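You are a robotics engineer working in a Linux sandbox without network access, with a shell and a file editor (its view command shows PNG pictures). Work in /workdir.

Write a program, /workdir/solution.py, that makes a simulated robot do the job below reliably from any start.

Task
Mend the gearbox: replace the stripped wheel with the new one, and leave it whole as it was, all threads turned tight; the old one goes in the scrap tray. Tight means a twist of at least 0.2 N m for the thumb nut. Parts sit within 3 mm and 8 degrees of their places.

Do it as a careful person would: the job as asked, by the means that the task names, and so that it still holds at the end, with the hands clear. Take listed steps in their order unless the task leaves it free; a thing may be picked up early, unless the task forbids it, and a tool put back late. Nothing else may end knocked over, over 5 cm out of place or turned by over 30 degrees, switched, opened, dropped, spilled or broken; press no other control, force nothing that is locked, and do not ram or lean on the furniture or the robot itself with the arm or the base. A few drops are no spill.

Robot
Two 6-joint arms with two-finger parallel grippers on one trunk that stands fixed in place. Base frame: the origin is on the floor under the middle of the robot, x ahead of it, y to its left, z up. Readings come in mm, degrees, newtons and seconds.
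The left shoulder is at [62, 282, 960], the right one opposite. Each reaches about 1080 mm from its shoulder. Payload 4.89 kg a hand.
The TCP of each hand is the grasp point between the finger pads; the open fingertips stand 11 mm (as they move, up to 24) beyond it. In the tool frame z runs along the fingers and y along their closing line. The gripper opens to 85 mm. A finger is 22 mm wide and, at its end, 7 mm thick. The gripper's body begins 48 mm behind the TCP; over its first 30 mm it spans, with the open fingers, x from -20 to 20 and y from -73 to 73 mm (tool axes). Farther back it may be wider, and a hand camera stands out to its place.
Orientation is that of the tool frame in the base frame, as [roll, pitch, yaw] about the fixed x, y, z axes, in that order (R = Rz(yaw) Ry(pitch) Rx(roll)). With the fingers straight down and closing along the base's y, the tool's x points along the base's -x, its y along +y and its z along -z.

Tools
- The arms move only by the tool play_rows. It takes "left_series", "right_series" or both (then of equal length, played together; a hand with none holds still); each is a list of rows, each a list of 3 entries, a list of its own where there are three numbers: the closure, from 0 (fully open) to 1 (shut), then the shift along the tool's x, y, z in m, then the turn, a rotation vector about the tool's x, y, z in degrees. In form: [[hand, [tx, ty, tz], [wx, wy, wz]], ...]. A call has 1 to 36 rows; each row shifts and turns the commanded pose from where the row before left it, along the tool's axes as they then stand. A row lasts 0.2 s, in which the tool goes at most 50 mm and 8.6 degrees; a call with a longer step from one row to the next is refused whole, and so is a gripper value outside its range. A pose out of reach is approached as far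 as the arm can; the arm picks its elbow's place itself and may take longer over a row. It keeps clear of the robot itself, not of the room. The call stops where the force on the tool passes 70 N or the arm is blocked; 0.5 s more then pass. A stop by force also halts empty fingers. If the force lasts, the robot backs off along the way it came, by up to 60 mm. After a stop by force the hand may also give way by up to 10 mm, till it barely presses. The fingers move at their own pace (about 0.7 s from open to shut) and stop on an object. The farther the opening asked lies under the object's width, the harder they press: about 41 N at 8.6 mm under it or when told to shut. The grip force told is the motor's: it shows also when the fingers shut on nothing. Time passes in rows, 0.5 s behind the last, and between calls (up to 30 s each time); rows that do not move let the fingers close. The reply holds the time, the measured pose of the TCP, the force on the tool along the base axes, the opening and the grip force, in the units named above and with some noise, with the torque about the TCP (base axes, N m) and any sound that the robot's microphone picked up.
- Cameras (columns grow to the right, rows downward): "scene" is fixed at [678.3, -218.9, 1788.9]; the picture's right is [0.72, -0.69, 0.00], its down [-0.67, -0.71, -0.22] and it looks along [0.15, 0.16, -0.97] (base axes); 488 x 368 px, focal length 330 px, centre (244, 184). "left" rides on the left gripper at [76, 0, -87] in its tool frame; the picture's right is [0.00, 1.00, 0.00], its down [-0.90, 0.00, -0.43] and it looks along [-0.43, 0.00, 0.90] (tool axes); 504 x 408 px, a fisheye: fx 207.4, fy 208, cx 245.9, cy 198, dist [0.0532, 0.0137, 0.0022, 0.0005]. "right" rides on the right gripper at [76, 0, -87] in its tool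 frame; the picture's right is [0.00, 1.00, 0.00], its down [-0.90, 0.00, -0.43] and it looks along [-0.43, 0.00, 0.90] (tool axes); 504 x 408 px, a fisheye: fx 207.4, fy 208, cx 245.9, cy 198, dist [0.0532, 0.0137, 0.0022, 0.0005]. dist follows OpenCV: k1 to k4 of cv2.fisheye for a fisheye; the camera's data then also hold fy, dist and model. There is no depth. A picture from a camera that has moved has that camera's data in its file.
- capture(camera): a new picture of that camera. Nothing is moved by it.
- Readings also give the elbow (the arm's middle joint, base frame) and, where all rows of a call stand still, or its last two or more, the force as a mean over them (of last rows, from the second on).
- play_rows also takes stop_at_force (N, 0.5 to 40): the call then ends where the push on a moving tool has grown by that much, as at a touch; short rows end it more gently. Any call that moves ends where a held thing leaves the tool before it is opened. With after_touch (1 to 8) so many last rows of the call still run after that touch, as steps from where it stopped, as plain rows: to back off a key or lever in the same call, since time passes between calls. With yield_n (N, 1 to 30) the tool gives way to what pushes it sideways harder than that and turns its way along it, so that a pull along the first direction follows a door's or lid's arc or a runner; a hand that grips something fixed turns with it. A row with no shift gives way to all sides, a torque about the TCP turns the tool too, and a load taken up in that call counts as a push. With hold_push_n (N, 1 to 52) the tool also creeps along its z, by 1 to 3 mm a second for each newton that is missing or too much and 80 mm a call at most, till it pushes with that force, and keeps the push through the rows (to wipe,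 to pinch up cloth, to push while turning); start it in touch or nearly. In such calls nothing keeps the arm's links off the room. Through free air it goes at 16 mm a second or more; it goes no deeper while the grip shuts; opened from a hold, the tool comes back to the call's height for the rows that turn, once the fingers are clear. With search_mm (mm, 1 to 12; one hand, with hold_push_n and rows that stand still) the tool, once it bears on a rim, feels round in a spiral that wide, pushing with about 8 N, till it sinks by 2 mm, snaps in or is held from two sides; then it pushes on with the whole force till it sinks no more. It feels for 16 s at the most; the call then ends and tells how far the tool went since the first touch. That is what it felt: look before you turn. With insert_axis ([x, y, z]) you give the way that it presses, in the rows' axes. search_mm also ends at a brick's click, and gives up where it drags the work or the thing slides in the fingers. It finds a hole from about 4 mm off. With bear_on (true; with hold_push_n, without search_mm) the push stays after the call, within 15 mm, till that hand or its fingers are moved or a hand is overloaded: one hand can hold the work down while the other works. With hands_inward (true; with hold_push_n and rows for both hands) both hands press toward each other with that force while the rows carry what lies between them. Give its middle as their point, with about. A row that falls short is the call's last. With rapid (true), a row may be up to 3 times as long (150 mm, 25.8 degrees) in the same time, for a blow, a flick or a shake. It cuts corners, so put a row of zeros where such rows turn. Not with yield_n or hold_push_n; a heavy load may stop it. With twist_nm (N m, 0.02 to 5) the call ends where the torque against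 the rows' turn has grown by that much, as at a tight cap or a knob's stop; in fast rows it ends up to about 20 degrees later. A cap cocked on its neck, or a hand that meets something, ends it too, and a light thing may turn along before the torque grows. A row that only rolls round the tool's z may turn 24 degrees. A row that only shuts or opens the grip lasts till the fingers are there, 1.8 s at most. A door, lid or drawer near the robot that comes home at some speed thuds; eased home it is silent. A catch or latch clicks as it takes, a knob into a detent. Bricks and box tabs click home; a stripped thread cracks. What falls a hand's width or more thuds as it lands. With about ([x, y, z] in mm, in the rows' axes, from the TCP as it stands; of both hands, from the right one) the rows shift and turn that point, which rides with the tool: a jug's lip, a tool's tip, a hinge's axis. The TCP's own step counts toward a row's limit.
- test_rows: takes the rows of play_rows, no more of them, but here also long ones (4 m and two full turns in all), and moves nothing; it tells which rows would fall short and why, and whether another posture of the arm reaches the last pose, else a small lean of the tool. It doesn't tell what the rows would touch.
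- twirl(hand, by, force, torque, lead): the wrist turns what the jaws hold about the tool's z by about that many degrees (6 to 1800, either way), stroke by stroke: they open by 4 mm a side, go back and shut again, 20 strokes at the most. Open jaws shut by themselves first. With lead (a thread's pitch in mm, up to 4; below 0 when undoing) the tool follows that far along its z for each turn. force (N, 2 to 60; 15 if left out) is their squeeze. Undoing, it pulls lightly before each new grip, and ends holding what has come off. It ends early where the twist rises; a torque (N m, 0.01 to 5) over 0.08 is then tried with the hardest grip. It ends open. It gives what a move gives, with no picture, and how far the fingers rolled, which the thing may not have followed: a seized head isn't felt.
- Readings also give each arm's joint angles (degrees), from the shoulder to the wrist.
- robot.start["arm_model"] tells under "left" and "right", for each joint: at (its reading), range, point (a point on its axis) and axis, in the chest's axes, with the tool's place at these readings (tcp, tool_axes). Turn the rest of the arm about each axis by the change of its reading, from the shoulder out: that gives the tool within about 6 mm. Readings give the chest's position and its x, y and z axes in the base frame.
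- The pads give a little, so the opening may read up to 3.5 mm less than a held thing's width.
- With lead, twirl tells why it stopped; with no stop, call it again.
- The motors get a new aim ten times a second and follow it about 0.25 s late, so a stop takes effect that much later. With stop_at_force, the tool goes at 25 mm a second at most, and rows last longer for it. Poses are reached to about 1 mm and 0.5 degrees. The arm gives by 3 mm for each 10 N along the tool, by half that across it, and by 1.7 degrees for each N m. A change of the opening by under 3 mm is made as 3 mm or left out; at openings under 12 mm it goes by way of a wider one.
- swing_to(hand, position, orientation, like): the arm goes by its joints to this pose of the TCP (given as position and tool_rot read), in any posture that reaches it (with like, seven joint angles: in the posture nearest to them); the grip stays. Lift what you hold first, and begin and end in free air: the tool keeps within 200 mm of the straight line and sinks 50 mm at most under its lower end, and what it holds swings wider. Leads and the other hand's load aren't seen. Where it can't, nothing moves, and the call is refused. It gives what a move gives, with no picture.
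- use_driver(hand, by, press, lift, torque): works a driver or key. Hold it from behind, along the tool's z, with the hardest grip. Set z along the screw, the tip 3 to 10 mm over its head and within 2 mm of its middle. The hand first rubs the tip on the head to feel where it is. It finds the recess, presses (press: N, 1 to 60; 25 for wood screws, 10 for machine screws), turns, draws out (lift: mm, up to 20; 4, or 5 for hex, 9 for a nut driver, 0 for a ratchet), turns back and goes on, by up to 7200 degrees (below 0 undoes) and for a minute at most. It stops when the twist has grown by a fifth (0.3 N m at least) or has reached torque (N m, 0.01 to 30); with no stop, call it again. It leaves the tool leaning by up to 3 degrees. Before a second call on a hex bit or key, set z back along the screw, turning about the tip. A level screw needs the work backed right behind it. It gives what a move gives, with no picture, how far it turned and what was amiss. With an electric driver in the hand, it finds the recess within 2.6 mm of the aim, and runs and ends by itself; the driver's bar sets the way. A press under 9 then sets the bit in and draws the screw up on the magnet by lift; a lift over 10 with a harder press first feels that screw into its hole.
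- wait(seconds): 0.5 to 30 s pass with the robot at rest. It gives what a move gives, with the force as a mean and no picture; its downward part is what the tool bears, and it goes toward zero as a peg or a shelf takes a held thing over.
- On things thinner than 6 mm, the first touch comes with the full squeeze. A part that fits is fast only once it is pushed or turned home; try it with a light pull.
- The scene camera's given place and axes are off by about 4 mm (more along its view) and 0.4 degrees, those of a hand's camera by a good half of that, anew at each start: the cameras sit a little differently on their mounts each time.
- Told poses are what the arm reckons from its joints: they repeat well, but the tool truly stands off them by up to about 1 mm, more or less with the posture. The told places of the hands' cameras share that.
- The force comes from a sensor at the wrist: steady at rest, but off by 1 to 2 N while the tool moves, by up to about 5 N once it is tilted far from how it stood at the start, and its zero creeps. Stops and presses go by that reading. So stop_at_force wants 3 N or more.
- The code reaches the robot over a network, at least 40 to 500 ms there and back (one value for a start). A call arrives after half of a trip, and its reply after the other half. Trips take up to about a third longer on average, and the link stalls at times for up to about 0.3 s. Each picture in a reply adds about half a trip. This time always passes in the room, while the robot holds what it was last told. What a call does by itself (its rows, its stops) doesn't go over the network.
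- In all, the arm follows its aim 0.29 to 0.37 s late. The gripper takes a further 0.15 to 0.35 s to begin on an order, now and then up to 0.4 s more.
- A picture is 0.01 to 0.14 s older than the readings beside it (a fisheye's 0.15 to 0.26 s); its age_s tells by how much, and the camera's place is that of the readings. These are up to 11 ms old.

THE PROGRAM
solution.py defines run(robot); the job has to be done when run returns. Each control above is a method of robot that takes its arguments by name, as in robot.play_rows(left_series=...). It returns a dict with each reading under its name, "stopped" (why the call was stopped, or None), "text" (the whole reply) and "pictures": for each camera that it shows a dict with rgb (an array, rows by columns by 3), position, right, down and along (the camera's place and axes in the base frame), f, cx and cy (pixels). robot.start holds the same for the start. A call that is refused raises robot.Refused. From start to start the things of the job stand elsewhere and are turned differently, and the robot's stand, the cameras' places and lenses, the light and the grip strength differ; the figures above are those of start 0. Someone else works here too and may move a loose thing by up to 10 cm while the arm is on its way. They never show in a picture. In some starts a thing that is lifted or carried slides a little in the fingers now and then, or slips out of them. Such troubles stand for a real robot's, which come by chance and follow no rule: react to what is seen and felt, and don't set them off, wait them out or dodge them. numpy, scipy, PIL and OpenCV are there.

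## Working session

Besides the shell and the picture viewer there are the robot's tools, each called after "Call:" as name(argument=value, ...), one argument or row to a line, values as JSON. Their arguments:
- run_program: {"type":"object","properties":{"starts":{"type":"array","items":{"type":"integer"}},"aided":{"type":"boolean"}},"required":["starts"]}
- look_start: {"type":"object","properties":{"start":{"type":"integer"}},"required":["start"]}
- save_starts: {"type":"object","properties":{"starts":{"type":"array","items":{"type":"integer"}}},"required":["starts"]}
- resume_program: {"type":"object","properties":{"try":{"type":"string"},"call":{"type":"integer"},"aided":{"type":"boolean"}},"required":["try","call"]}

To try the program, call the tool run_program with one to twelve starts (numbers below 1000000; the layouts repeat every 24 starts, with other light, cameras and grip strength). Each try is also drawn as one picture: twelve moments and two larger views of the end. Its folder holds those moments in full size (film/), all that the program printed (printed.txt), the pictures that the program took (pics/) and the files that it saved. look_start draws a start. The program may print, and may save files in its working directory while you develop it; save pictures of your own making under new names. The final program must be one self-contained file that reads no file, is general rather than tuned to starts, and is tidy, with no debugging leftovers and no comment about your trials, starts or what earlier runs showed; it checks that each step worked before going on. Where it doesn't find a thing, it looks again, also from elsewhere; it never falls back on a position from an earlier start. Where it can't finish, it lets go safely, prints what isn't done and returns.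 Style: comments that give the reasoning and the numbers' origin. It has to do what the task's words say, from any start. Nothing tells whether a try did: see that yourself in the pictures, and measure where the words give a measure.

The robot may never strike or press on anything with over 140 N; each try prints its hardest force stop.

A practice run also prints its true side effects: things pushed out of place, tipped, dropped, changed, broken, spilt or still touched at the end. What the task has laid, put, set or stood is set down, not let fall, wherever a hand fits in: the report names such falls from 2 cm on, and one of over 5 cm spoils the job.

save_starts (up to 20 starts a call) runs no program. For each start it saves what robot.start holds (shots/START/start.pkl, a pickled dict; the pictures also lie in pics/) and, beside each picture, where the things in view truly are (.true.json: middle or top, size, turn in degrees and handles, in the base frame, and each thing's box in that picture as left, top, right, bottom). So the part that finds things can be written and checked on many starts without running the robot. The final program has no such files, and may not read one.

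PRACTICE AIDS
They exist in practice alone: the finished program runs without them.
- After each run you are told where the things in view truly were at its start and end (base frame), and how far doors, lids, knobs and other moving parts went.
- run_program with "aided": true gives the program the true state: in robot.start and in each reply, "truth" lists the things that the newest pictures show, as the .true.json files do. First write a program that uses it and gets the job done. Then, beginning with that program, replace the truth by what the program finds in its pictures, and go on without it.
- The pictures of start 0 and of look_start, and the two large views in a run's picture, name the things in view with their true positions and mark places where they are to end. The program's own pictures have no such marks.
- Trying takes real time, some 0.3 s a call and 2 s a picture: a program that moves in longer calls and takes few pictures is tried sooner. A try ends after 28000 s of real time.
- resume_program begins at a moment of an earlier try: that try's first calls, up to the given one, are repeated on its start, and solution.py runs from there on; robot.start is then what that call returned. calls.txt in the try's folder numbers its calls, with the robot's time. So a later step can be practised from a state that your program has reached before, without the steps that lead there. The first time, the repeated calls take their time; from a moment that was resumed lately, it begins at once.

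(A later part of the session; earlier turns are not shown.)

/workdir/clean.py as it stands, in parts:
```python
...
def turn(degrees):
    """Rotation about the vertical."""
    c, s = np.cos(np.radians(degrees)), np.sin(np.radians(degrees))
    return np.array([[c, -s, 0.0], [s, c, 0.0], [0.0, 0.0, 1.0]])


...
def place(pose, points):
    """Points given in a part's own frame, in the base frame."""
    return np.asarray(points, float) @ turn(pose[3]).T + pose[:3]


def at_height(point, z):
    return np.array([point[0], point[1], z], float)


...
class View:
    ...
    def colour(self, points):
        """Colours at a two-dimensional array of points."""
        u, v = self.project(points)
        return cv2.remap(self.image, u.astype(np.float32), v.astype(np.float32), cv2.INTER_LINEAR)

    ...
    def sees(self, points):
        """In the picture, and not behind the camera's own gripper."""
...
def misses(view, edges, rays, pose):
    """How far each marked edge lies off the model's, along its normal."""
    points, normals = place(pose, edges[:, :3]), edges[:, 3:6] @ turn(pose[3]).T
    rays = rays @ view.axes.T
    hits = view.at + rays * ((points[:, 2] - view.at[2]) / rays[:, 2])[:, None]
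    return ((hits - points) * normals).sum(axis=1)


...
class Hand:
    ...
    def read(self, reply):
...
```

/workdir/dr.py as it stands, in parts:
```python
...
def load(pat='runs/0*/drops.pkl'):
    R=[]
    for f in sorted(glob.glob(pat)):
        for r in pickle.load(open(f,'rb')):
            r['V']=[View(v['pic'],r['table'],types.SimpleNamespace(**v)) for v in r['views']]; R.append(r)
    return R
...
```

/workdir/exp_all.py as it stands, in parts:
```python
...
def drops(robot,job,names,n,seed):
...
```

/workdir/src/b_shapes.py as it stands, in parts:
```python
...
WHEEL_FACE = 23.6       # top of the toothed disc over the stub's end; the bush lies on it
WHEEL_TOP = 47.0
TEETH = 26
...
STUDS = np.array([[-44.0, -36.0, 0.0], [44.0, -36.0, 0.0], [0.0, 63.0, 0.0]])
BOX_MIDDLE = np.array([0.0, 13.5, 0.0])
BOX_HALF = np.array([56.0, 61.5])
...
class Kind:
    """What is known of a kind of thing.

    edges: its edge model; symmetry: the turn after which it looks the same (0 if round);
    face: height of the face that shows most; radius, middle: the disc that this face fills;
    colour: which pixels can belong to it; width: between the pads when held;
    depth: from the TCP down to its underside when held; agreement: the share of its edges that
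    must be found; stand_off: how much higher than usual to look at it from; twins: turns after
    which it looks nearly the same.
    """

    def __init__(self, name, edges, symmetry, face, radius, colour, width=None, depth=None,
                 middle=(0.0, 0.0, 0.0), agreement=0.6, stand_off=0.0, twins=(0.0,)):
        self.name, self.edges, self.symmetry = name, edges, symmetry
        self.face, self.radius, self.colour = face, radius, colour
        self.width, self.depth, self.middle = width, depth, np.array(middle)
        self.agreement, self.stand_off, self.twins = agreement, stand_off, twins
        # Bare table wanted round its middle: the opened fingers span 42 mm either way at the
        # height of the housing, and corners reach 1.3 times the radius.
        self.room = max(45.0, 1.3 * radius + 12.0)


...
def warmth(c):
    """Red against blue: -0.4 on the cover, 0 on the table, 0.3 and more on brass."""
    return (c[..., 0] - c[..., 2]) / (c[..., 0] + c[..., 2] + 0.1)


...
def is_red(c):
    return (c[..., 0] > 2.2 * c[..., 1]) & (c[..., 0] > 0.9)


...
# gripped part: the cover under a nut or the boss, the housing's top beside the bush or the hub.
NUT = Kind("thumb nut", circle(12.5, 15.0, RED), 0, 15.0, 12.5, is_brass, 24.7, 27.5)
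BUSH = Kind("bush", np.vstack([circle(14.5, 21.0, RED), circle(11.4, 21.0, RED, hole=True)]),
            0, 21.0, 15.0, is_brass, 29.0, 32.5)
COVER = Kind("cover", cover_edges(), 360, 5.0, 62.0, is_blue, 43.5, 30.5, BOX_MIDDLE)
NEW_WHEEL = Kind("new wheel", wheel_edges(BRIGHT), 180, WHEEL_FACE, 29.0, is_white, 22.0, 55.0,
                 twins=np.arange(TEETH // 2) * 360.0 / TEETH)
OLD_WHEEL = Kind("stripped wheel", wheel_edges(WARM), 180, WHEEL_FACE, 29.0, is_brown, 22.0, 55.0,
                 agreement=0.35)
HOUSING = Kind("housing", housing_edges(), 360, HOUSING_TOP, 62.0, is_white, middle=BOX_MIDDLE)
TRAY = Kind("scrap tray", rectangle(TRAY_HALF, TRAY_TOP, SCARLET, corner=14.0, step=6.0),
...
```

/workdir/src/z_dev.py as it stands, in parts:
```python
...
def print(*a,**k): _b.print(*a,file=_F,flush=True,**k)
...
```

```bash
cd /workdir && sed -n 471,930p src/e_job.py
```

```text
            best, lean = self.grasp_attitude(hand, kind, [pose], yaw(pose), name)
            if best is None or lean > 20.0:
                hand = self.nearer(pose)
                best, lean = self.grasp_attitude(hand, kind, [pose], None, name)
            if best is None:
                break
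            self.pick_up(name, hand, pose, best, lean)
            if hand is self.worker and lean == 0.0:
                return
            self.park(hand, pose)
            hand = self.worker
        raise Unfinished(f"the {kind.name} does not come within reach")

    def measure_held(self, hand, view=None):
        """Where the held part shows in the hand's picture, if it hangs as deep as it was taken."""
        view = view or hand.view(self.table)
        view.hidden.clear()
        pose, agreement = fit(view, hand.load, hand.held_pose(), 2.5, 3.0)
        return pose if agreement > 0.35 else None

    # ----- fitting parts together -----

    def seat(self, local, blocked_above, yaw, push):
        """Lower the held part into its place in the gearbox.

        local: that place in the gearbox's frame; blocked_above: how far over it the part stands
        when it has missed and bears on a rim. The chamfers take about 1 mm of error, so after
        a miss the neighbouring places are tried 1.3 mm apart.
        """
        hand = self.worker
        tcp = hand.tcp_for(place(self.box, local), yaw)
        if not hand.reaches(at_height(tcp, self.floor(hand)), yaw, 0.0, FULL_STRETCH):
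            return False
        hand.travel(tcp + [0.0, 0.0, blocked_above + 5.0], yaw, 0.0, self.floor(hand), step=15.0)
        shifts = [np.zeros(3)] + [r * heading(a) for r, step in ((1.3, 60), (2.5, 30)) for a in range(0, 360, step)]
        for shift in shifts:
            hand.align(tcp + shift + [0.0, 0.0, blocked_above + 2.5], yaw)
            if not hand.feel_to(tcp[2] - 5.0, force=6.0):
                return False
            for _ in range(3):
                if not 1.3 < hand.at[2] - tcp[2] < blocked_above - 2.0:
                    break
                # It is on a chamfer: push harder, and let that steer the hand.
                hand.feel_to(tcp[2] - 4.0, force=push, step=1.0, yield_n=1.0)
            if abs(hand.at[2] - tcp[2]) <= 1.3:
                return True
            hand.move(at_height(hand.aim_at, tcp[2] + blocked_above + 2.5), step=5.0)
        return False

    def install(self, name, blocked_above, push=12.0, raised=0.0):
        """Take a part from the table and seat it in the gearbox, or `raised` over its seat."""
        kind, hand = KINDS[name], self.worker

        def pick_yaw(pose):
            """The cover is gripped along its length, where its weight cannot tip it; the wheel
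            so that the turn to its place is shared between the two ends of the way."""
            if kind is COVER:
                return pose[3]
            return hand.easy_yaw(pose[:3]) - (wrap(self.box[3] - pose[3], 180.0) / 2 if kind.symmetry else 0.0)

        def place_yaw():
            easy = hand.easy_yaw(self.box[:3])
            if not kind.symmetry:
                return hand.kept_yaw(self.box[:3])
            return easy + wrap(self.box[3] - hand.grip[1] - easy, kind.symmetry)

        for attempt in range(6):
            self.bring_box_into_reach()
            self.fetch(name, pick_yaw)
            now = self.measure_held(hand, self.find_box(place_yaw()))
            # Two pictures of a part that sits fast in the fingers agree within 1 mm.
            if now is not None and (apart(now, hand.held_pose()) < 1.3 or attempt > 2):
                hand.grip = hand.grip[0], now[3] - hand.yaw
                if self.seat(PLACES[name] + [0.0, 0.0, raised], blocked_above, place_yaw(), push):
                    pose = hand.held_pose()
                    hand.release(NUT_FREE_GAP if kind is NUT else kind.width + 14.0)
                    self.fitted.add(name)
                    return pose
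            self.park(hand)         # it has slid in the fingers or does not go in: take it afresh
        raise Unfinished(f"the {kind.name} does not go into its place")

    def take_off(self, name):
        """Lift the cover or the bush off and lay it on the table."""
        kind, hand = KINDS[name], self.worker
        if name in self.fitted:
            self.find_box()
            self.bring_box_into_reach()
            pose = self.box + np.append(PLACES[name], 0.0)
            self.pick_up(name, hand, pose, *self.grasp_attitude(hand, kind, [pose], pose[3] if kind is COVER else None))
            self.park(hand)

    def retrieve(self, hand):
        name = self.carried
        self.lying[name] = np.append(at_height(hand.held_pose(), self.table), hand.held_pose()[3])
        hand.load = None
        hand.go(at_height(hand.at, max(hand.at[2], self.table + ROAM)))
        self.find(name, hand)

    # ----- nuts -----

    def plan_steadying(self, box, stud):
        """Ways for one hand to press on the gearbox while the other turns the nut on a stud.

        Returns (turning hand, its middle yaw, the other's TCP, yaw and lean): the best one for
        each hand and place to press on, the roomiest first.
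        """
        nut = place(box, stud + [0.0, 0.0, COVER_TOP + NUT.depth])
        # The boss and the nuts, as balls 8 mm under their tops.
        raised = np.array([np.append(place(box, s + [0.0, 0.0, BOX_TOP - 8.0]), r)
                           for s, r in ((np.zeros(3), 23.0), *((s, 14.0) for s in STUDS))])
        # To press on: the other nuts, and the cover's two free corners, 12 mm in from its edge.
        points = [s + [0.0, 0.0, BOX_TOP] for name, s in NUTS.items() if name in self.fitted]
        points += [[x, 61.0, COVER_TOP] for x in (-44.0, 44.0)]
        plans = []
        for turner, point in itertools.product(self.hands, place(box, points)):
            holder = self.other(turner)
            if apart(point, nut) < 60.0 or turner.stretch(at_height(nut, self.table + ROAM)) > WORK_STRETCH + 3.0:
                continue
            middles = turner.easy_yaw(nut) + np.arange(-120.0, 121.0, 30.0)
            swept = [np.vstack([turner.balls(nut, middle + side * SWEEP / 2, 0.0, NUT_FREE_GAP)
                                for side in (-1, 0, 1)]) for middle in middles]
            around = np.array([ball for ball in raised if apart(ball, point) > 1.0])
            ways = []
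            for swerve, lean in itertools.product(SWERVES, (30.0, 45.0)):
                yaw = holder.easy_yaw(point) + swerve
                tcp = point - attitude(yaw, lean) @ [11.0, 0.0, tip_length(SHUT)]    # the tips' low edge
                balls = holder.balls(tcp, yaw, lean, SHUT)
                if not holder.reaches(tcp + [0.0, 0.0, 25.0], yaw, lean) or clearance(balls, around) < 3.0:
                    continue
                room = [clearance(balls, s) for s in swept]
                if max(room) > 12.0:
                    # Over 45 mm of room gain nothing; then the plainer posture is better, and
                    # the hand that saw the nut with its own camera.
                    score = min(max(room), 45.0) - 0.1 * (abs(swerve) + lean) + 8.0 * (turner is self.worker)
                    ways.append((score, turner, middles[np.argmax(room)], tcp, yaw, lean))
            plans += sorted(ways, key=lambda way: -way[0])[:1]
        return [plan[1:] for plan in sorted(plans, key=lambda plan: -plan[0])]

    def steady(self, hand, tcp, yaw, lean):
        """Press the gearbox down with a hand's shut fingertips. False if it cannot get there."""
        over = tcp + [0.0, 0.0, 22.0]
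        back = over - 90.0 * attitude(yaw, lean)[:, 2] - 40.0 * heading(yaw)
        if not hand.can_follow([(back, yaw, lean), (over, yaw, lean), (tcp, yaw, lean)]):
            return False
        if not (hand.move(back, yaw, lean, SHUT) or hand.move(over, yaw, lean, step=25.0, rest=3)):
            free = hand.force
            if hand.feel_to(tcp[2] - 6.0, step=4.0) and abs(hand.at[2] - tcp[2]) < 5.0:
                # The arm gives sideways as it pushes. That is steered out, or the tips, which
                # have little friction, would creep off.
                for _ in range(7):
                    missing = [0.0, 0.0, STEADY_PUSH] - (hand.force - free)
                    if np.linalg.norm(missing) < 3.5:
                        break
                    hand.move(hand.aim_at - missing * [0.15, 0.15, 0.35], yaw, lean, step=3.0, rest=3)
                if abs(hand.at[2] - tcp[2]) < 5.0 and hand.force[2] - free[2] > STEADY_PUSH / 2:
                    return True
        self.unsteady(hand)
        return False

    def unsteady(self, hand):
        if hand.at[2] < self.table + ROAM + 40.0:
            hand.move(hand.at + [0.0, 0.0, 22.0], step=8.0)
            hand.move(hand.at - 90.0 * hand.axes[:, 2] - 40.0 * heading(hand.yaw))
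        self.rest(hand)

    def find_nut(self, stud, raised=0.0):
        """The middle of the nut on a stud, at the height of the TCP that turns it; or None."""
        view = self.find_box()
        if self.box_stretch(self.worker, self.box) > WORK_STRETCH + 3.0:
            self.bring_box_into_reach()
            view = self.find_box()
        guess = np.append(place(self.box, stud + [0.0, 0.0, COVER_TOP + raised]), 0.0)
        pose, agreement = fit(view, NUT, guess, 2.0)
        if agreement < 0.5:
            pose = self.look(self.worker, NUT, guess, 2.0)[0]
        if pose is None or apart(pose, guess) > 3.0:
            return None
        return (pose[:3] + guess[:3]) / 2 + [0.0, 0.0, NUT.depth]

    def over_nut(self, hand, tcp, yaw):
        """Open fingers round a nut on its stud. False if they land on something."""
        self.make_way(hand)
        hand.travel(tcp + [0.0, 0.0, 20.0], yaw, 0.0, self.floor(hand), gap=NUT_FREE_GAP + 3.0)
        if hand.feel_to(tcp[2] + 2.0, step=4.0):
            return False
        hand.align(tcp, yaw)
        return True

    def turn_held_nut(self, stud, way, work):
        """Hold the housing with one hand, and let the other do `work` on a seated nut, which
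        turns it by SWEEP at the most, raising (way 1) or lowering (-1) the yaw.

        Returns what `work` returns.
        """
        for attempt in range(6):
            tcp = self.find_nut(stud)
            plans = self.plan_steadying(self.box, stud) if tcp is not None else []
            if tcp is not None and attempt >= len(plans):
                # The arms are in each other's way; they are not once the nut points elsewhere.
                self.slide_box(self.box + [0.0, 0.0, 0.0, 25.0])
            if attempt >= len(plans):
                continue
            hand, middle, *holding = plans[attempt]
            first = middle - way * SWEEP / 2
            if not self.over_nut(hand, tcp, first) or not self.steady(self.other(hand), *holding):
                continue
            result = work(hand, tcp, first)
            hand.set_gap(NUT_FREE_GAP)
            hand.move(tcp, first)
            self.unsteady(self.other(hand))
            if result is not None:
                return result
        raise Unfinished("a nut cannot be turned with the housing held")

    def stroke(self, tcp, by, row=ROLL_ROW, press=0.0, **options):
        """One stroke on a nut: wind the open hand back, grip, and turn it along its thread.

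        Returns how far it turned, whether it was stopped, and the free hand's vertical force.
        """
        hand = self.worker
        first = hand.easy_yaw(tcp) - np.sign(by) * STROKE / 2
        hand.asked_gap = NUT_FREE_GAP
        hand.play([[closure(NUT_FREE_GAP), STILL, STILL]] + hand.roll_rows(first - hand.yaw + 1e-3, NUT_FREE_GAP))
        hand.move(tcp, first, rest=2)
        free = hand.force[2]
        hand.asked_gap = NUT_SPIN_GAP
        rows = [[closure(NUT_SPIN_GAP), STILL, STILL], [closure(NUT_SPIN_GAP), [0.0, 0.0, press / 1000.0], STILL]]
        stopped = hand.play(rows + hand.roll_rows(by, NUT_SPIN_GAP, -PITCH * by / 360.0, row), **options)
        if abs(hand.gap - NUT.width) > 3.0:
            hand.set_gap(NUT_FREE_GAP)
            raise Missed(NUT.name)
        return abs(hand.yaw - first), stopped is not None, free

    @staticmethod
    def loosen(hand, tcp, first):
        """The twist is gone some 15 degrees after the start; SWEEP leaves the nut running free."""
        hand.set_gap(SHUT)
        if abs(hand.gap - NUT.width) > 3.0:
            return None
        hand.play(hand.roll_rows(SWEEP, SHUT, row=6.0))
        return True

    def break_nut_free(self, stud):
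        """The housing's own friction on the table mostly holds it; if it turns along, hold it."""
        hand = self.worker
        for _ in range(3):
            tcp = self.find_nut(stud)
            if tcp is None or not self.over_nut(hand, tcp, hand.easy_yaw(tcp)):
                continue
            yaw = self.box[3]
            done = self.loosen(hand, tcp, hand.yaw)
            hand.set_gap(NUT_FREE_GAP)
            if done:
                self.find_box(moved_by_me=True)
                if abs(self.box[3] - yaw) > SWEEP / 4:
                    self.turn_held_nut(stud, 1, self.loosen)
                return
        raise Unfinished("a nut is not where it should be")

    def undo_nut(self, name):
        hand, stud = self.worker, NUTS[name]
        if name not in self.fitted:
            return
        self.break_nut_free(stud)
        tcp = self.find_nut(stud)
        if tcp is None or not self.over_nut(hand, tcp, hand.easy_yaw(tcp) - STROKE / 2):
            raise Missed(name)
        turns = SWEEP / 360.0
        while turns < THREAD / PITCH + 5.0:
            turned, _, free = self.stroke(tcp + [0.0, 0.0, min(turns * PITCH, THREAD)], STROKE)
            turns += turned / 360.0
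            if turns < THREAD / PITCH - 0.5:
                continue
            # Pull by 1.8 mm: a nut still on its thread holds the arm back with about 5 N.
            hand.move(hand.aim_at + [0.0, 0.0, 1.8], rest=3)
            if free - hand.force[2] < 1.8:
                hand.set_gap(SHUT)
                low = hand.at[2]
                if not hand.feel_to(low + 10.0):
                    hand.hold(NUT, np.append(hand.at - [0.0, 0.0, NUT.depth], 0.0))
                    self.carried = name
                    self.fitted.discard(name)
                    return self.park(hand)
                hand.move(at_height(hand.aim_at, low))
            hand.move(hand.aim_at - [0.0, 0.0, 1.8])
        raise Unfinished("a nut does not come off its stud")

    def run_down_nut(self, name):
        """Set a nut on its stud and spin it down until it bears on the cover."""
        hand = self.worker
        pose = self.install(name, STUD_TOP - COVER_TOP - THREAD, 8.0, THREAD)
        seated = at_height(pose, self.table + COVER_TOP + NUT.depth)
        turns, stops = 0.0, 0
        while turns < THREAD / PITCH + 4.0 and stops < 4:
            near = turns > THREAD / PITCH - 1.5
            tcp = seated + [0.0, 0.0, max(THREAD - turns * PITCH, 1.0)]
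            # 0.08 N m is well under what turns the housing; near the end go slower, as the stop comes late.
            turned, stopped, _ = self.stroke(tcp, -STROKE, 12.0 if near else ROLL_ROW, press=0.8, twist_nm=0.08)
            turns += turned / 360.0
            stops += stopped
            if stopped and turns > THREAD / PITCH - 0.7:
                hand.set_gap(NUT_FREE_GAP)
                return
        hand.set_gap(NUT_FREE_GAP)
        raise Unfinished("a nut does not run down its stud")

    @staticmethod
    def tighten(hand, tcp, first):
        """Turn a seated nut until the pads ride over its knurls, which limits the twist to about
        0.35 N m. Returns the twist that three readings reached, or None if that is too little.

        Whatever slips, all that the wrist feels has gone through the nut. twist_nm is not used:
        after its stop the arm springs back, against the thread.
        """
        zero = np.mean([hand.settle().torque[2] for _ in range(2)])
        twists = []
        for _ in range(5):
            hand.set_gap(SHUT)
            if abs(hand.gap - NUT.width) > 3.0:
                return None
            for _ in range(7):
                hand.play(hand.roll_rows(-SWEEP / 7, SHUT, row=4.0))
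                twists.append(hand.torque[2] - zero)
            twist = sorted(twists)[-3]
            if twist > TIGHTEN_TO:
                break
            hand.set_gap(NUT_FREE_GAP)
            hand.move(tcp, first)
        return twist if twist > TIGHT + 0.02 else None

    def tighten_nut(self, name):
        print(f"The {name} took a twist of {self.turn_held_nut(NUTS[name], -1, self.tighten):.2f} N m.")

    # ----- the steps -----

    def wheel_in_tray(self, hand):
        """Is most of a wheel's brown face to be seen between the tray's walls?"""
        tray = self.find(TRAY.name, hand)
        view = self.look(hand, TRAY, tray, height=TRAY.stand_off)[1] or self.picture(hand)
        x, y = np.meshgrid(*(np.arange(4.0 - h, h - 4.0, 2.0) for h in TRAY_HALF))
        points = place(tray, np.dstack([x, y, np.full_like(x, TRAY_FLOOR + WHEEL_FACE)]))
        return 4.0 * (is_brown(view.colour(points)) & view.sees(points)).sum() > 0.4 * np.pi * OLD_WHEEL.radius ** 2

    def scrap_old_wheel(self):
        """With the hand that has to lean least to reach both the wheel and the tray; if neither
        does, the worker lays it down between them first."""
        name = OLD_WHEEL.name
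        for _ in range(5):
            if TRAY.name not in self.lying:
                self.find(TRAY.name, self.worker)
            if name in self.fitted:
                self.find_box()
                pose, loose = self.box + np.append(PLACES[name], 0.0), None
            elif name in self.lying:
                pose, loose = self.find(name, self.nearer(self.lying[name])), name
            else:
                return
            tray = self.lying[TRAY.name]
            ways = [(*self.grasp_attitude(hand, OLD_WHEEL, poses, None, loose), hand)
                    for poses in ([pose, tray], [pose]) for hand in (self.worker, self.helper)]
            ways = [way for way in ways[:2] if way[0] is not None] or [way for way in ways if way[0] is not None]
            if not ways:
                break
            yaw, lean, hand = min(ways, key=lambda way: way[1])
            self.pick_up(name, hand, pose, yaw, lean)
            if self.grasp_attitude(hand, OLD_WHEEL, [tray])[0] is not None:
                tray = self.find(TRAY.name, hand)
            point, yaw = tray[:3] + [0.0, 0.0, TRAY_FLOOR], hand.easy_yaw(tray[:3])
            reached = hand.reaches(hand.tcp_for(at_height(point, self.table + CARRY), yaw), yaw, lean, FULL_STRETCH)
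            pose = self.set_down(hand, point, yaw) if reached else None
            if pose is None:
                self.park(hand, tray)
            elif self.wheel_in_tray(hand):
                return
            else:       # the tray was moved while the hand was on its way
                self.lying[name] = np.append(at_height(pose, self.table), pose[3])
        raise Unfinished("the stripped wheel does not get into the tray")

    def put_box_back(self):
        self.find_box()
        for _ in range(3):
            if apart(self.box, self.home) > 12.0 or abs(self.box[3] - self.home[3]) > 10.0:
                self.slide_box(self.home)

    def steps(self):
        """(What it does, the method, its arguments). The heights are how far over its seat a part
        stands when it has missed: the wheel on the housing, the bush on the hub, the cover on
        the studs."""
        return [("find the gearbox", self.prepare, ()),
                *((f"undo {name}", self.undo_nut, (name,)) for name in NUTS),
                ("take off the cover", self.take_off, (COVER.name,)),
                ("take off the bush", self.take_off, (BUSH.name,)),
                ("put the stripped wheel in the tray", self.scrap_old_wheel, ()),
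                ("put in the new wheel", self.install, (NEW_WHEEL.name, 24.0, 15.0)),
                ("put on the bush", self.install, (BUSH.name, WHEEL_TOP - WHEEL_FACE)),
                ("put on the cover", self.install, (COVER.name, STUD_TOP - HOUSING_TOP)),
                *((f"run down {name}", self.run_down_nut, (name,)) for name in NUTS),
                *((f"tighten {name}", self.tighten_nut, (name,)) for name in NUTS),
                ("leave the gearbox where it stood", self.put_box_back, ())]

    def persist(self, step, arguments):
        """Do a step; begin it again after a grasp that missed, or once a fallen part is back."""
        fallen_from = None
        for _ in range(8):
            try:
                if fallen_from:
                    self.retrieve(fallen_from)
                    fallen_from = None
                return step(*arguments)
            except Slipped:
                fallen_from = next(hand for hand in self.hands if hand.load)
                print(f"The {self.carried} slipped out of the fingers.")
            except Missed:
                continue
        raise Unfinished("the part cannot be kept in the fingers")

    def leave(self):
        """Lay down what is still held, open the fingers and draw both hands back."""
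        for hand in sorted(self.hands, key=lambda hand: hand.load is None):
            try:
                if hand.load:
                    self.park(hand)
            except (Unfinished, Slipped, self.robot.Refused):
                pass
            try:
                if hand.load and hand.gap > hand.load.width - 5.0:
                    hand.feel_to(self.table + tip_length(hand.gap) + 1.0)
                hand.release(min(max(hand.gap, hand.asked_gap) + 12.0, OPEN))
                self.rest(hand)
            except (Unfinished, Slipped, self.robot.Refused) as trouble:
                print(f"The {hand.side} hand did not get back to rest: {trouble}")


def clearance(balls, others):
    distances = np.linalg.norm(balls[:, None, :3] - others[:, :3], axis=-1)
    return (distances - balls[:, 3:] - others[:, 3]).min()


def headroom(balls, posts):
    """The least distance between balls and upright posts."""
    beside = np.linalg.norm(balls[:, None, :2] - posts[:, :2], axis=-1) - posts[:, 3]
    above = balls[:, 2:3] - posts[:, 2]
    return (np.hypot(np.maximum(beside, 0.0), np.maximum(above, 0.0)) - balls[:, 3:]).min()


def run(robot):
    job = Job(robot)
    steps = job.steps()
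    try:
        while steps:
            job.persist(*steps[0][1:])
            steps.pop(0)
        print("The gearbox is mended.")
    except (Unfinished, robot.Refused) as trouble:
        print(f"Stopped, as {trouble}. Not done: {'; '.join(step[0] for step in steps)}.")
    job.leave()
```

```bash
cd /workdir && cat exp_common.py exp.py dr.py; ls runs | tail -30
```

```text
import json as _json, random as _rnd
def TR(robot,hand):
    t=robot.capture(camera=hand.side).get('truth',[])+robot.capture(camera='scene').get('truth',[])
    return [x for x in t if 'centre' in x]
TN={'cover':'gear cover','bush':'bronze bush'}
def true_pose(x,kind):
    p=np.array([*x['centre'][:2],x['foot_top_z'][0],x['yaw']],float)
    if kind in (COVER,HOUSING): p[:3]-=turn(p[3])@BOX_MIDDLE
    return p
def setup(robot,side,mount,table):
    job=Job(robot); job.table=table; job.worker=job.hands[side=='right']; job.helper=job.other(job.worker); job.worker.mount=np.array(mount)
    job.survey(); T=[x for x in robot.capture(camera='scene')['truth'] if 'centre' in x]
    job.box=true_pose([x for x in T if x['name']=='gear housing'][0],HOUSING); job.box[2]=table; job.home=job.box.copy()
    job.fitted=set()
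    for name,kind in KINDS.items():
        c=[x for x in T if x['name']==TN.get(kind.name,kind.name)]
        if name in PLACES and any(apart(true_pose(x,kind),place(job.box,PLACES[name]))<4 for x in c): job.fitted.add(name)
    for name,kind in KINDS.items():
        c=[x for x in T if x['name']==TN.get(kind.name,kind.name) and x['foot_top_z'][0]<742 and apart(x['centre'],job.box)>30 and all(apart(true_pose(x,kind),p)>5 for p in job.lying.values())]
        if name not in job.fitted and c: job.lying[name]=true_pose(c[0],kind); job.lying[name][2]=table
    job.find_box(); print(job.fitted,job.lying)
    return job
def drops(robot,job,names,n,seed):
    h=job.worker; R=_rnd.Random(seed); rec=[]
    for name in names:
        kind=KINDS[name]; tn=TN.get(kind.name,kind.name)
        try: job.fetch(name,lambda p:p[3] if kind is COVER else h.easy_yaw(p[:3]))
        except Exception as e: print('FAIL',repr(e)); continue
        for i in range(n):
            r=R.choice([3,10,20,30,40,50,60,70]); at=place(job.box,PLACES[name]*[1,1,0])+r*heading(R.uniform(0,360))
            if kind is NUT: at=place(job.box,BOX_MIDDLE)+r*heading(R.uniform(0,360))
            h.travel(at_height(at,job.floor(h)+30),None,0.0,job.floor(h)+30); h.go(at_height(at,job.floor(h))); h.release(kind.width+20); h.go(at_height(h.at,job.table+135),gap=OPEN)
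            job.make_way(h); V=[]
            for y in (-120,0,120):
                yaw=h.easy_yaw(at)+y; tcp=at_height(at,job.table+130)+45*heading(yaw)*(1 if y else -0.5)
                h.go(tcp,yaw,0.0,rest=2); p=robot.capture(camera=h.side); V.append(dict(pic=p['pictures'][h.side],at=h.at.copy(),axes=h.axes.copy(),gap=h.gap,mount=h.mount))
            T=[x for x in p['truth'] if 'centre' in x]+TR(robot,h)
            c=[x for x in T if x['name']==tn and not any(KINDS[m] is kind and apart(x['centre'],q)<3 for m,q in job.lying.items()) and not any(KINDS[m] is kind and apart(x['centre'],place(job.box,PLACES[m]))<3 and x['centre'][2]<786 for m in job.fitted)]
            if not c: print('DROP',name,r,'lost'); break
            x=c[0]; print('DROP',name,r,'->',np.array(x['centre'][:2])-at[:2],x['foot_top_z'],'tilt',x['tilt'])
            rec.append(dict(name=name,views=V,truth=x,all=T,box=job.box.copy(),fitted=set(job.fitted),lying=dict(job.lying),at=at,table=job.table))
            import pickle; pickle.dump(rec,open('drops.pkl','wb'))
            ok=False
            for yaw in (0,90,45):
                x=([y for y in TR(robot,h) if y['name']==tn and apart(y['centre'],x['centre'])<30] or [x])[0]
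                p=true_pose(x,kind); top={NUT:15,BUSH:21,COVER:19}.get(kind,47); p[2]=max(x['foot_top_z'][1]-top-(3 if x['tilt']>8 else 0),x['foot_top_z'][0])
                tcp=job.grasp_point(kind,p,0,0); yw=h.easy_yaw(tcp)+yaw
                h.travel(tcp+[0,0,25],yw,0.0,job.table+135,gap=kind.width+26)
                if h.feel_to(tcp[2]): h.move(h.at+[0,0,2])
                h.set_gap(SHUT)
                if abs(h.gap-kind.width)<3.5:
                    h.hold(kind,np.append(h.at-[0,0,kind.depth],p[3])); job.carried=name
                    try:
                        if h.feel_to(job.floor(h)+30,force=12): raise Slipped()
                        job.park(h); job.fetch(name,lambda p:p[3] if kind is COVER else h.easy_yaw(p[:3])); ok=True; break
                    except Exception as e: print('FAIL',repr(e)); h.load=None
                h.release(kind.width+26)
            if not ok: print('gave up',name); break
        if h.load: job.park(h)
        job.find_box(moved_by_me=True)
def run(robot):
    job=setup(robot,SIDE,MOUNT,TAB); drops(robot,job,NAMES,N,SEED)
from dv import *
import pickle,glob
def load(pat='runs/0*/drops.pkl'):
    R=[]
    for f in sorted(glob.glob(pat)):
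        for r in pickle.load(open(f,'rb')):
            r['V']=[View(v['pic'],r['table'],types.SimpleNamespace(**v)) for v in r['views']]; R.append(r)
    return R
def crop(v,p,half=45,size=200):
    u,w=v.project(np.array(p,float)); k=size/2/half; M=np.array([[k,0,size/2-k*u],[0,k,size/2-k*w]])
    return cv2.warpAffine(v.lens['rgb'][:,:,::-1],M,(size,size),flags=cv2.INTER_CUBIC),M
if __name__=='__main__':
    sheet([crop(v,r['truth']['centre'],90 if r['name']=='cover' else 45)[0] for r in load() for v in r['V']],'v.png',9)
015_start9
016_start3
017_start0
017_start1
017_start2
017_start3
017_start4
017_start6
018_start0
018_start1
018_start10
018_start7
018_start8
018_start9
019_start1
019_start9
020_start11
020_start12
020_start13
020_start14
020_start15
020_start16
020_start17
020_start18
020_start19
021_start16
022_start16
023_start14
024_start14
025_start14
```

```bash
cd /workdir && cat dv.py | head -40; grep -h 'DROP\|gave up\|FAIL' runs/02[345]*/log.txt | cut -c1-150; python3 -c "
from dr import *
R=load(); print(len(R)); print(R[0]['truth']); print([ (x['name'],x.get('centre'),x.get('size')) for x in R[0]['all']][:14])"
```

```text
import numpy as np, cv2, json, types
from scipy.spatial.transform import Rotation
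ns={}
exec(''.join(open('/workdir/src/'+f).read() for f in ('a_head.py','b_shapes.py','c_vision.py')),globals())
CAMT=np.array([[0,1,0],[-.9023,0,-.4311],[-.4311,0,.9023]]).T
def loadpic(f):
    d=json.load(open(f[:-4]+'.json')); d['rgb']=cv2.imread(f)[:,:,::-1].copy(); return d
def view(f,gap=85,mount=np.zeros(6),table=740):
    d=loadpic(f) if isinstance(f,str) else f
    if 'dist' not in d: return View(d,table)
    A=np.array([d['right'],d['down'],d['along']]).T@CAMT.T
    h=types.SimpleNamespace(at=np.array(d['position'])-A@[76,0,-87],axes=A,gap=gap,mount=mount)
    return View(d,table,h)
def draw(v,kind=None,pose=None,sc=3,half=None,mask=False):
    im=v.lens['rgb'][:,:,::-1].copy()
    if mask:
        p=np.dstack([GRID,np.full(GRID.shape[:2],740.)]); u,w=v.project(p); s=v.sees(p)
        im[w[s].astype(int),u[s].astype(int),1]=255
    if kind is None: return im
    e,r,n=edge_marks(v,kind.edges,pose,1.2); m=misses(v,e,r,pose)
    u,w=v.project(place(pose,kind.edges[:,:3])); cu,cw=u.mean(),w.mean(); half=half or max(np.ptp(u),np.ptp(w))*.65+5
    k=200/half; M=np.array([[k,0,200-k*cu],[0,k,200-k*cw]])
    im=cv2.warpAffine(im,M,(400,400),flags=cv2.INTER_CUBIC)
    for a,b in zip(u,w): cv2.circle(im,(int(k*a+M[0,2]+.5),int(k*b+M[1,2]+.5)),1,(255,0,255),-1)
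    u,w=v.project(place(pose,e[:,:3]))
    for a,b,c in zip(u,w,m): cv2.circle(im,(int(k*a+M[0,2]+.5),int(k*b+M[1,2]+.5)),1,(0,255,0) if abs(c)<.9 else (0,0,255),-1)
    return im
def sheet(ims,f,cols=4):
    ims=[cv2.resize(i,ims[0].shape[1::-1]) for i in ims]
    while len(ims)%cols: ims.append(ims[0]*0)
    cv2.imwrite(f,np.vstack([np.hstack(ims[i:i+cols]) for i in range(0,len(ims),cols)]))
np.set_printoptions(precision=2,suppress=True,linewidth=160)
DROP thumb nut 1 20 -> [ 5.43 -0.25] [771.0, 806.0] tilt 53
FAIL Slipped('thumb nut')
gave up thumb nut 1
DROP thumb nut 2 10 -> [ -57.82 -115.51] [740.0, 755.0] tilt 0
DROP thumb nut 2 70 -> [-32.9  -67.26] [736.0, 769.0] tilt 90
DROP cover 3 -> [13.05 -1.57] [790.0, 809.0] tilt 0
DROP cover 50 -> [12.98 -4.98] [760.0, 815.0] tilt 18
gave up cover
DROP bush 40 -> [0.17 0.13] [772.0, 793.0] tilt 0
DROP bush 30 -> [2.27 1.78] [765.0, 797.0] tilt 17
DROP bush 20 -> [20.77  5.16] [761.0, 796.0] tilt 154
DROP bush 60 -> [  0.92 -21.25] [772.0, 804.0] tilt 164
DROP bush 50 -> [ 0.86 -0.17] [772.0, 793.0] tilt 180
DROP bush 70 -> [-0.23  0.04] [740.0, 761.0] tilt 180
DROP bush 3 -> [ -4.3 -13.7] [764.0, 803.0] tilt 108
FAIL Slipped('bush')
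gave up bush
DROP new wheel 30 -> [24.67 15.59] [742.0, 789.0] tilt 0
DROP new wheel 20 -> [ 19.3  -23.48] [726.0, 816.0] tilt 132
gave up new wheel
14
{'name': 'thumb nut', 'centre': [810.0, 43.0, 788.0], 'size': [25.0, 25.0, 15.0], 'yaw': 43.0, 'tilt': 53, 'foot_top_z': [771.0, 806.0]}
[('gear housing', [798.0, 62.0, 765.0], [112.0, 123.0, 50.0]), ('worm shaft', [820.0, 29.0, 758.0], [169.0, 37.0, 18.0]), ('new wheel', [908.0, 180.0, 763.0], [62.0, 62.0, 47.0]), ('bronze bush', [785.0, 64.0, 777.0], [30.0, 30.0, 21.0]), ('gear cover', [798.0, 62.0, 781.0], [112.0, 123.0, 19.0]), ('thumb nut', [810.0, 43.0, 788.0], [25.0, 25.0, 15.0]), ('thumb nut', [910.0, 266.0, 747.0], [25.0, 25.0, 15.0]), ('thumb nut', [847.0, 55.0, 784.0], [25.0, 25.0, 15.0]), ('stripped wheel', [785.0, 64.0, 766.0], [62.0, 62.0, 47.0]), ('scrap tray', [747.0, -177.0, 755.0], [150.0, 120.0, 30.0]), ('leaflet', [1136.0, -68.0, 873.0], [420.0, 193.0, 265.0]), ('gear housing', [798.0, 62.0, 765.0], [112.0, 123.0, 50.0]), ('worm shaft', [820.0, 29.0, 758.0], [169.0, 37.0, 18.0]), ('new wheel', [908.0, 180.0, 763.0], [62.0, 62.0, 47.0])]
```

```bash
cd /workdir && python3 dr.py && python3 -c "
import cv2; print(cv2.imread('v.png').shape)"; nproc; grep -n 'SLIP' -A1 runs/0*/log.txt | cut -c1-230
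```

```text
(1000, 1800, 3)
2
runs/018_start9/log.txt:54:  SLIP 270 #128 thumb nut l [916.5 244.6 784.8] y140.0 l0.0 F[0.4 0.4 0.4] T0.01 gap3.9
runs/018_start9/log.txt-55-     [([711.0, -49.0, 747.0], 0), ([921.0, 234.0, 747.0], 0), ([840.0, 73.0, 784.0], 0), ([711.0, -49.0, 747.0], 0), ([921.0, 234.0, 747.0], 0), ([840.0, 73.0, 784.0], 0)]
--
runs/019_start9/log.txt:151:  SLIP 587 #297 bush l [813.5 335.1 831.9] y3.7 l-0.1 F[-0.4  0.5  0.1] T-0.02 gap0.0
runs/019_start9/log.txt-152-     [([814.0, 335.0, 750.0], 0), ([814.0, 335.0, 750.0], 0)]
--
runs/020_start13/log.txt:111:  SLIP 473 #227 stripped wheel r [ 835.2 -141.1  864.8] y-57.2 l-0.2 F[-0.5  0.2 -0.4] T-0.01 gap0.0
runs/020_start13/log.txt-112-     [([792.0, -69.0, 795.0], 0), ([792.0, -69.0, 795.0], 0)]
--
runs/020_start17/log.txt:132:  SLIP 529 #259 new wheel l [889.7 285.  854.3] y-4.2 l-0.1 F[-0.2  0.4 -0.5] T-0.02 gap0.0
runs/020_start17/log.txt-133-     [([890.0, 285.0, 763.0], 0), ([890.0, 285.0, 763.0], 0)]
--
runs/023_start14/log.txt:17:  SLIP 351 #58 thumb nut l [725.8 -40.7 785.4] y-0.0 l0.3 F[0.4 0.7 2.4] T-0.02 gap0.0
runs/023_start14/log.txt-18-     [([730.0, -48.0, 748.0], 3), ([910.0, 266.0, 747.0], 0), ([847.0, 55.0, 784.0], 0), ([730.0, -49.0, 747.0], 0), ([910.0, 266.0, 747.0], 0), ([847.0, 55.0, 784.0], 0)]
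--
runs/024_start14/log.txt:134:  SLIP 1089 #452 bush l [781.7 185.5 792.7] y-0.3 l0.1 F[-2.   1.  16.9] T-0.02 gap0.0
runs/024_start14/log.txt-135-     [([783.0, 185.0, 754.0], 90), ([783.0, 185.0, 754.0], 90)]
```

View /workdir/v.png

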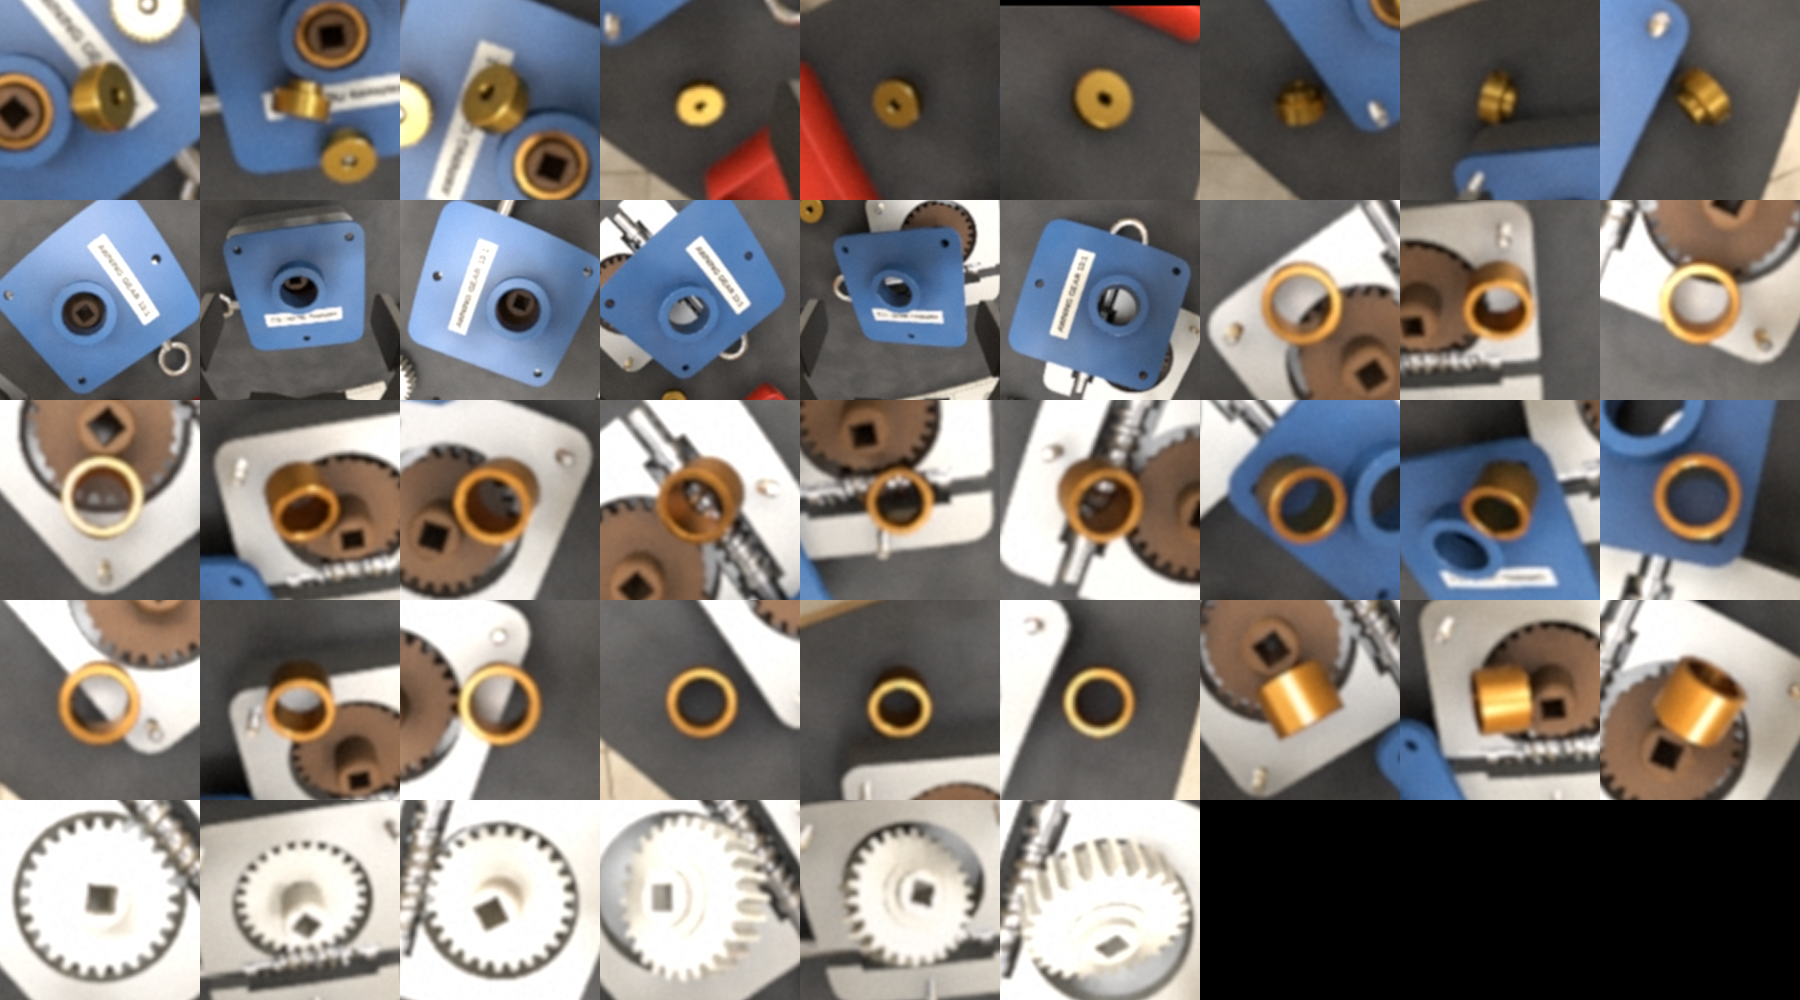

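```bash
cd /workdir && cp -r src src_v25 && python3 - <<'E'
import re
p='src/b_shapes.py'; s=open(p).read()
s=s.replace('''    must be found; stand_off: how much higher than usual to look at it from; twins: turns after
    which it looks nearly the same.
    """

    def __init__(self, name, edges, symmetry, face, radius, colour, width=None, depth=None,
                 middle=(0.0, 0.0, 0.0), agreement=0.6, stand_off=0.0, twins=(0.0,)):
        self.name, self.edges, self.symmetry = name, edges, symmetry
''','''    must be found; stand_off: how much higher than usual to look at it from; twins: turns after
    which it looks nearly the same; drums: its round stretches (from, to, radius) along its axis;
    bore: the radius of the hole through them.
    """

    def __init__(self, name, edges, symmetry, face, radius, colour, width=None, depth=None,
                 middle=(0.0, 0.0, 0.0), agreement=0.6, stand_off=0.0, twins=(0.0,), drums=(), bore=0.0):
        self.name, self.edges, self.symmetry, self.drums, self.bore = name, edges, symmetry, drums, bore
''')
s=s.replace('''is_brass, 24.7, 27.5)''','''is_brass, 24.7, 27.5,
           drums=((0.0, 5.0, 8.5), (5.0, 15.0, 12.5)))''')
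s=s.replace('''0, 21.0, 15.0, is_brass, 29.0, 32.5)''','''0, 21.0, 15.0, is_brass, 29.0, 32.5, drums=((0.0, 21.0, 14.5),), bore=11.4)''')
s=s.replace('''is_blue, 43.5, 30.5, BOX_MIDDLE)''','''is_blue, 43.5, 30.5, BOX_MIDDLE,
             drums=((5.0, 19.0, 22.0),), bore=14.5)
WHEEL_DRUMS = ((0.0, 9.0, 11.0), (9.0, WHEEL_FACE, 30.0), (WHEEL_FACE, WHEEL_TOP, 11.0))''')
s=s.replace('''twins=np.arange(TEETH // 2) * 360.0 / TEETH)''','''twins=np.arange(TEETH // 2) * 360.0 / TEETH, drums=WHEEL_DRUMS)''')
s=s.replace('''agreement=0.35)
HOUSING''','''agreement=0.35, drums=WHEEL_DRUMS)
HOUSING''')
open(p,'w').write(s)
E
cat > loc.py <<'E'
def own_colour(kind, colours):
    """How surely a colour is the kind's own. Brass has a warmth of 0.65, the stripped wheel 0.27."""
    if kind.colour is is_brass:
        return np.clip((warmth(colours) - 0.3) / 0.12, 0.0, 1.0) * ~is_red(colours)
    return kind.colour(colours).astype(float)


def inside_outline(kind, origin, axes, eye, rays):
    """How far inside a part's outline each ray from the eye passes; below 0 if it misses."""
    eye, rays = (eye - origin) @ axes, rays @ axes

    def crossing(z):
        return eye[:, :2] + rays[:, :2] * (z - eye[:, 2:]) / (rays[:, 2:] + 1e-9)

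    depths = [(BOX_HALF - abs(crossing(2.5) - BOX_MIDDLE[:2])).min(axis=1)] if kind is COVER else []
    for low, high, radius in kind.drums:
        start = crossing(low)
        run = crossing(high) - start
        share = np.clip(-(start * run).sum(axis=1) / ((run * run).sum(axis=1) + 1e-9), 0.0, 1.0)
        depths.append(radius - np.hypot(*(start + share[:, None] * run).T))
    widest = np.maximum(*(np.hypot(*crossing(z).T) for z in (0.0, kind.drums[-1][1])))
    return np.minimum(np.max(depths, axis=0), widest - kind.bore + 9.0 * (kind.bore == 0))


def tumbled_spots(views, kind, round_point):
    """Points in space that show the kind's colour from every camera, the surest first."""
    step = kind.radius / 4.0
    across, up = np.arange(-160.0, 161.0, step), np.arange(6.0, 70.0, step)
    points = round_point + np.stack(np.meshgrid(across, across, up, indexing="ij"), axis=-1)
    rows = points.reshape(len(across), -1, 3)
    seen = np.array([view.sees(rows) for view in views])
    votes = np.array([own_colour(kind, view.colour(rows)) for view in views])
    share = ((votes * seen).sum(axis=0) / np.maximum(seen.sum(axis=0), 3)).reshape(points.shape[:3]) ** 2
    share = ndimage.gaussian_filter(share, 2.5, mode="nearest")
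    peaks = (share == ndimage.maximum_filter(share, 9)) & (share > 0.12)
    return points[peaks][np.argsort(-share[peaks])]


def fit_outline(views, kind, spot, starts, table):
    eyes, rays, colours = [], [], []
    half = 1.5 * kind.radius + 12.0
    u, v = np.meshgrid(*[np.linspace(-half, half, 40)] * 2)
    for view in views:
        square = np.linalg.svd([spot - view.at])[2][1:]
        points = spot + np.dstack([u, v]) @ square
        seen = view.sees(points)
        eyes.append(np.tile(view.at, (seen.sum(), 1)))
        rays.append(points[seen] - view.at)
        colours.append(own_colour(kind, view.colour(points))[seen])
    eyes, rays, colours = map(np.concatenate, (eyes, rays, colours))
    middle = kind.middle + [0.0, 0.0, min(kind.face, kind.drums[-1][1] / 2)]
    fits = []
    for start in starts:
        def pose(values):
            axes = Rotation.from_rotvec(values[3:] / kind.radius).as_matrix() @ start
            return spot + values[:3] - axes @ middle, axes

        def covered(values, blur):
            return 0.5 + 0.5 * np.tanh(inside_outline(kind, *pose(values), eyes, rays) / blur)

        values = np.zeros(6)
        for blur in (half / 12.0, half / 30.0):
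            found = least_squares(lambda x: np.append(covered(x, blur) - colours, 0.02 * x), values, ftol=1e-3, max_nfev=15)
            values = found.x
        c = covered(values, blur)
        fits.append((found.cost, (c * colours).sum() / max(c.sum(), 30.0), *pose(values)))
    return sorted(fits, key=lambda f: f[0])
E
cat > tloc.py <<'E'
from dr import *
import time,sys
exec(open('loc.py').read())
K={'thumb nut':NUT,'bush':BUSH,'cover':COVER,'new wheel':NEW_WHEEL,'stripped wheel':OLD_WHEEL}
kd=lambda n:K.get(n,NUT if 'nut' in n else None)
STARTS=[turn(a)@Rotation.from_euler('y',t,degrees=True).as_matrix() for t,n in ((0,1),(45,5),(90,8),(135,5),(180,1)) for a in np.arange(n)*360/n]
ims=[]
for r in load(sys.argv[1] if len(sys.argv)>1 else 'runs/0*/drops.pkl'):
    k=kd(r['name']); t=time.time()
    if k is NEW_WHEEL: continue
    P=[(kd(n),p[:3]) for n,p in r['lying'].items()]+[(kd(n),place(r['box'],STUDS[int(n[-1])-1]+[0,0,37] if 'nut' in n else [0,0,26])) for n in r['fitted']]
    for v in r['V']: v.hidden=[(p+[0,0,z],q.radius+2) for q,p in P if q in(NUT,BUSH) for z in (q.face,q.face/2,2)]
    sp=tumbled_spots(r['V'],k,at_height(r['at'],r['table']))
    if not len(sp): print(r['name'],'none'); continue
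    F=fit_outline(r['V'],k,sp[0],STARTS if k is not COVER else [turn(r['truth']['yaw']+10)],r['table'])
    cost,q,o,A=F[0]; c=o+A@(k.middle+[0,0,k.drums[-1][1]/2]); tilt=np.degrees(np.arccos(A[2,2]))
    print(r['name'],len(sp),'spot',sp[0]-r['truth']['centre'],'err',c-r['truth']['centre'],'tilt %.0f/%d q %.2f'%(tilt,r['truth']['tilt'],q),[(round(f[0]),round(np.degrees(np.arccos(f[3][2,2])))) for f in F[:8:2]],'%.1fs'%(time.time()-t))
E
python3 tloc.py
```

```text
thumb nut 1 1 spot [ 0.19 -0.38 -5.  ] err [ 0.71  1.23 -5.75] tilt 74/53 q 0.65 [(67, 74), (70, 73), (73, 70), (74, 115)] 2.3s
thumb nut 2 1 spot [ 0.94 -0.74 -1.5 ] err [0.54 0.69 0.02] tilt 26/0 q 0.83 [(25, 26), (25, 26), (26, 154), (26, 154)] 2.8s
thumb nut 2 1 spot [-2.1  -2.11 -7.5 ] err [-0.15 -0.38 -1.23] tilt 83/90 q 0.89 [(16, 83), (18, 84), (36, 93), (36, 54)] 3.6s
cover 1 spot [ -2.55  -3.43 -53.5 ] err [-0.86  0.6   3.96] tilt 2/0 q 0.86 [(129, 2)] 0.1s
cover 1 spot [ -2.48  15.48 -42.5 ] err [ 0.08 -0.46  2.41] tilt 17/18 q 0.86 [(107, 17)] 0.1s
bush 1 spot [ -2.67 -10.13   1.  ] err [-0.47 -1.46 -1.25] tilt 2/0 q 0.47 [(96, 2), (96, 2), (96, 178), (96, 2)] 1.7s
bush 1 spot [10.23  3.22 -9.25] err [ 2.    0.72 -1.57] tilt 166/17 q 0.68 [(87, 166), (87, 166), (87, 14), (87, 14)] 2.1s
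bush 1 spot [-4.52 -0.16 -3.5 ] err [ 0.04 -0.49 -4.75] tilt 153/154 q 0.74 [(55, 153), (55, 27), (55, 27), (55, 153)] 1.7s
bush 1 spot [-3.42  3.75  2.5 ] err [ 1.01 -1.93 -1.36] tilt 5/164 q 0.53 [(85, 5), (85, 175), (85, 175), (85, 175)] 1.7s
bush 1 spot [-10.86   1.42   1.  ] err [-0.22  0.16  0.03] tilt 2/180 q 0.47 [(88, 2), (88, 2), (88, 2), (88, 178)] 1.8s
bush 1 spot [-9.77 -2.54 -4.5 ] err [ 0.34 -1.17 -3.59] tilt 1/180 q 0.46 [(81, 1), (81, 179), (81, 1), (81, 1)] 1.9s
bush 1 spot [  5.55  -3.8  -37.5 ] err [ 0.23  1.55 -2.85] tilt 106/108 q 0.67 [(142, 106), (149, 79), (167, 72), (169, 81)] 2.8s
```

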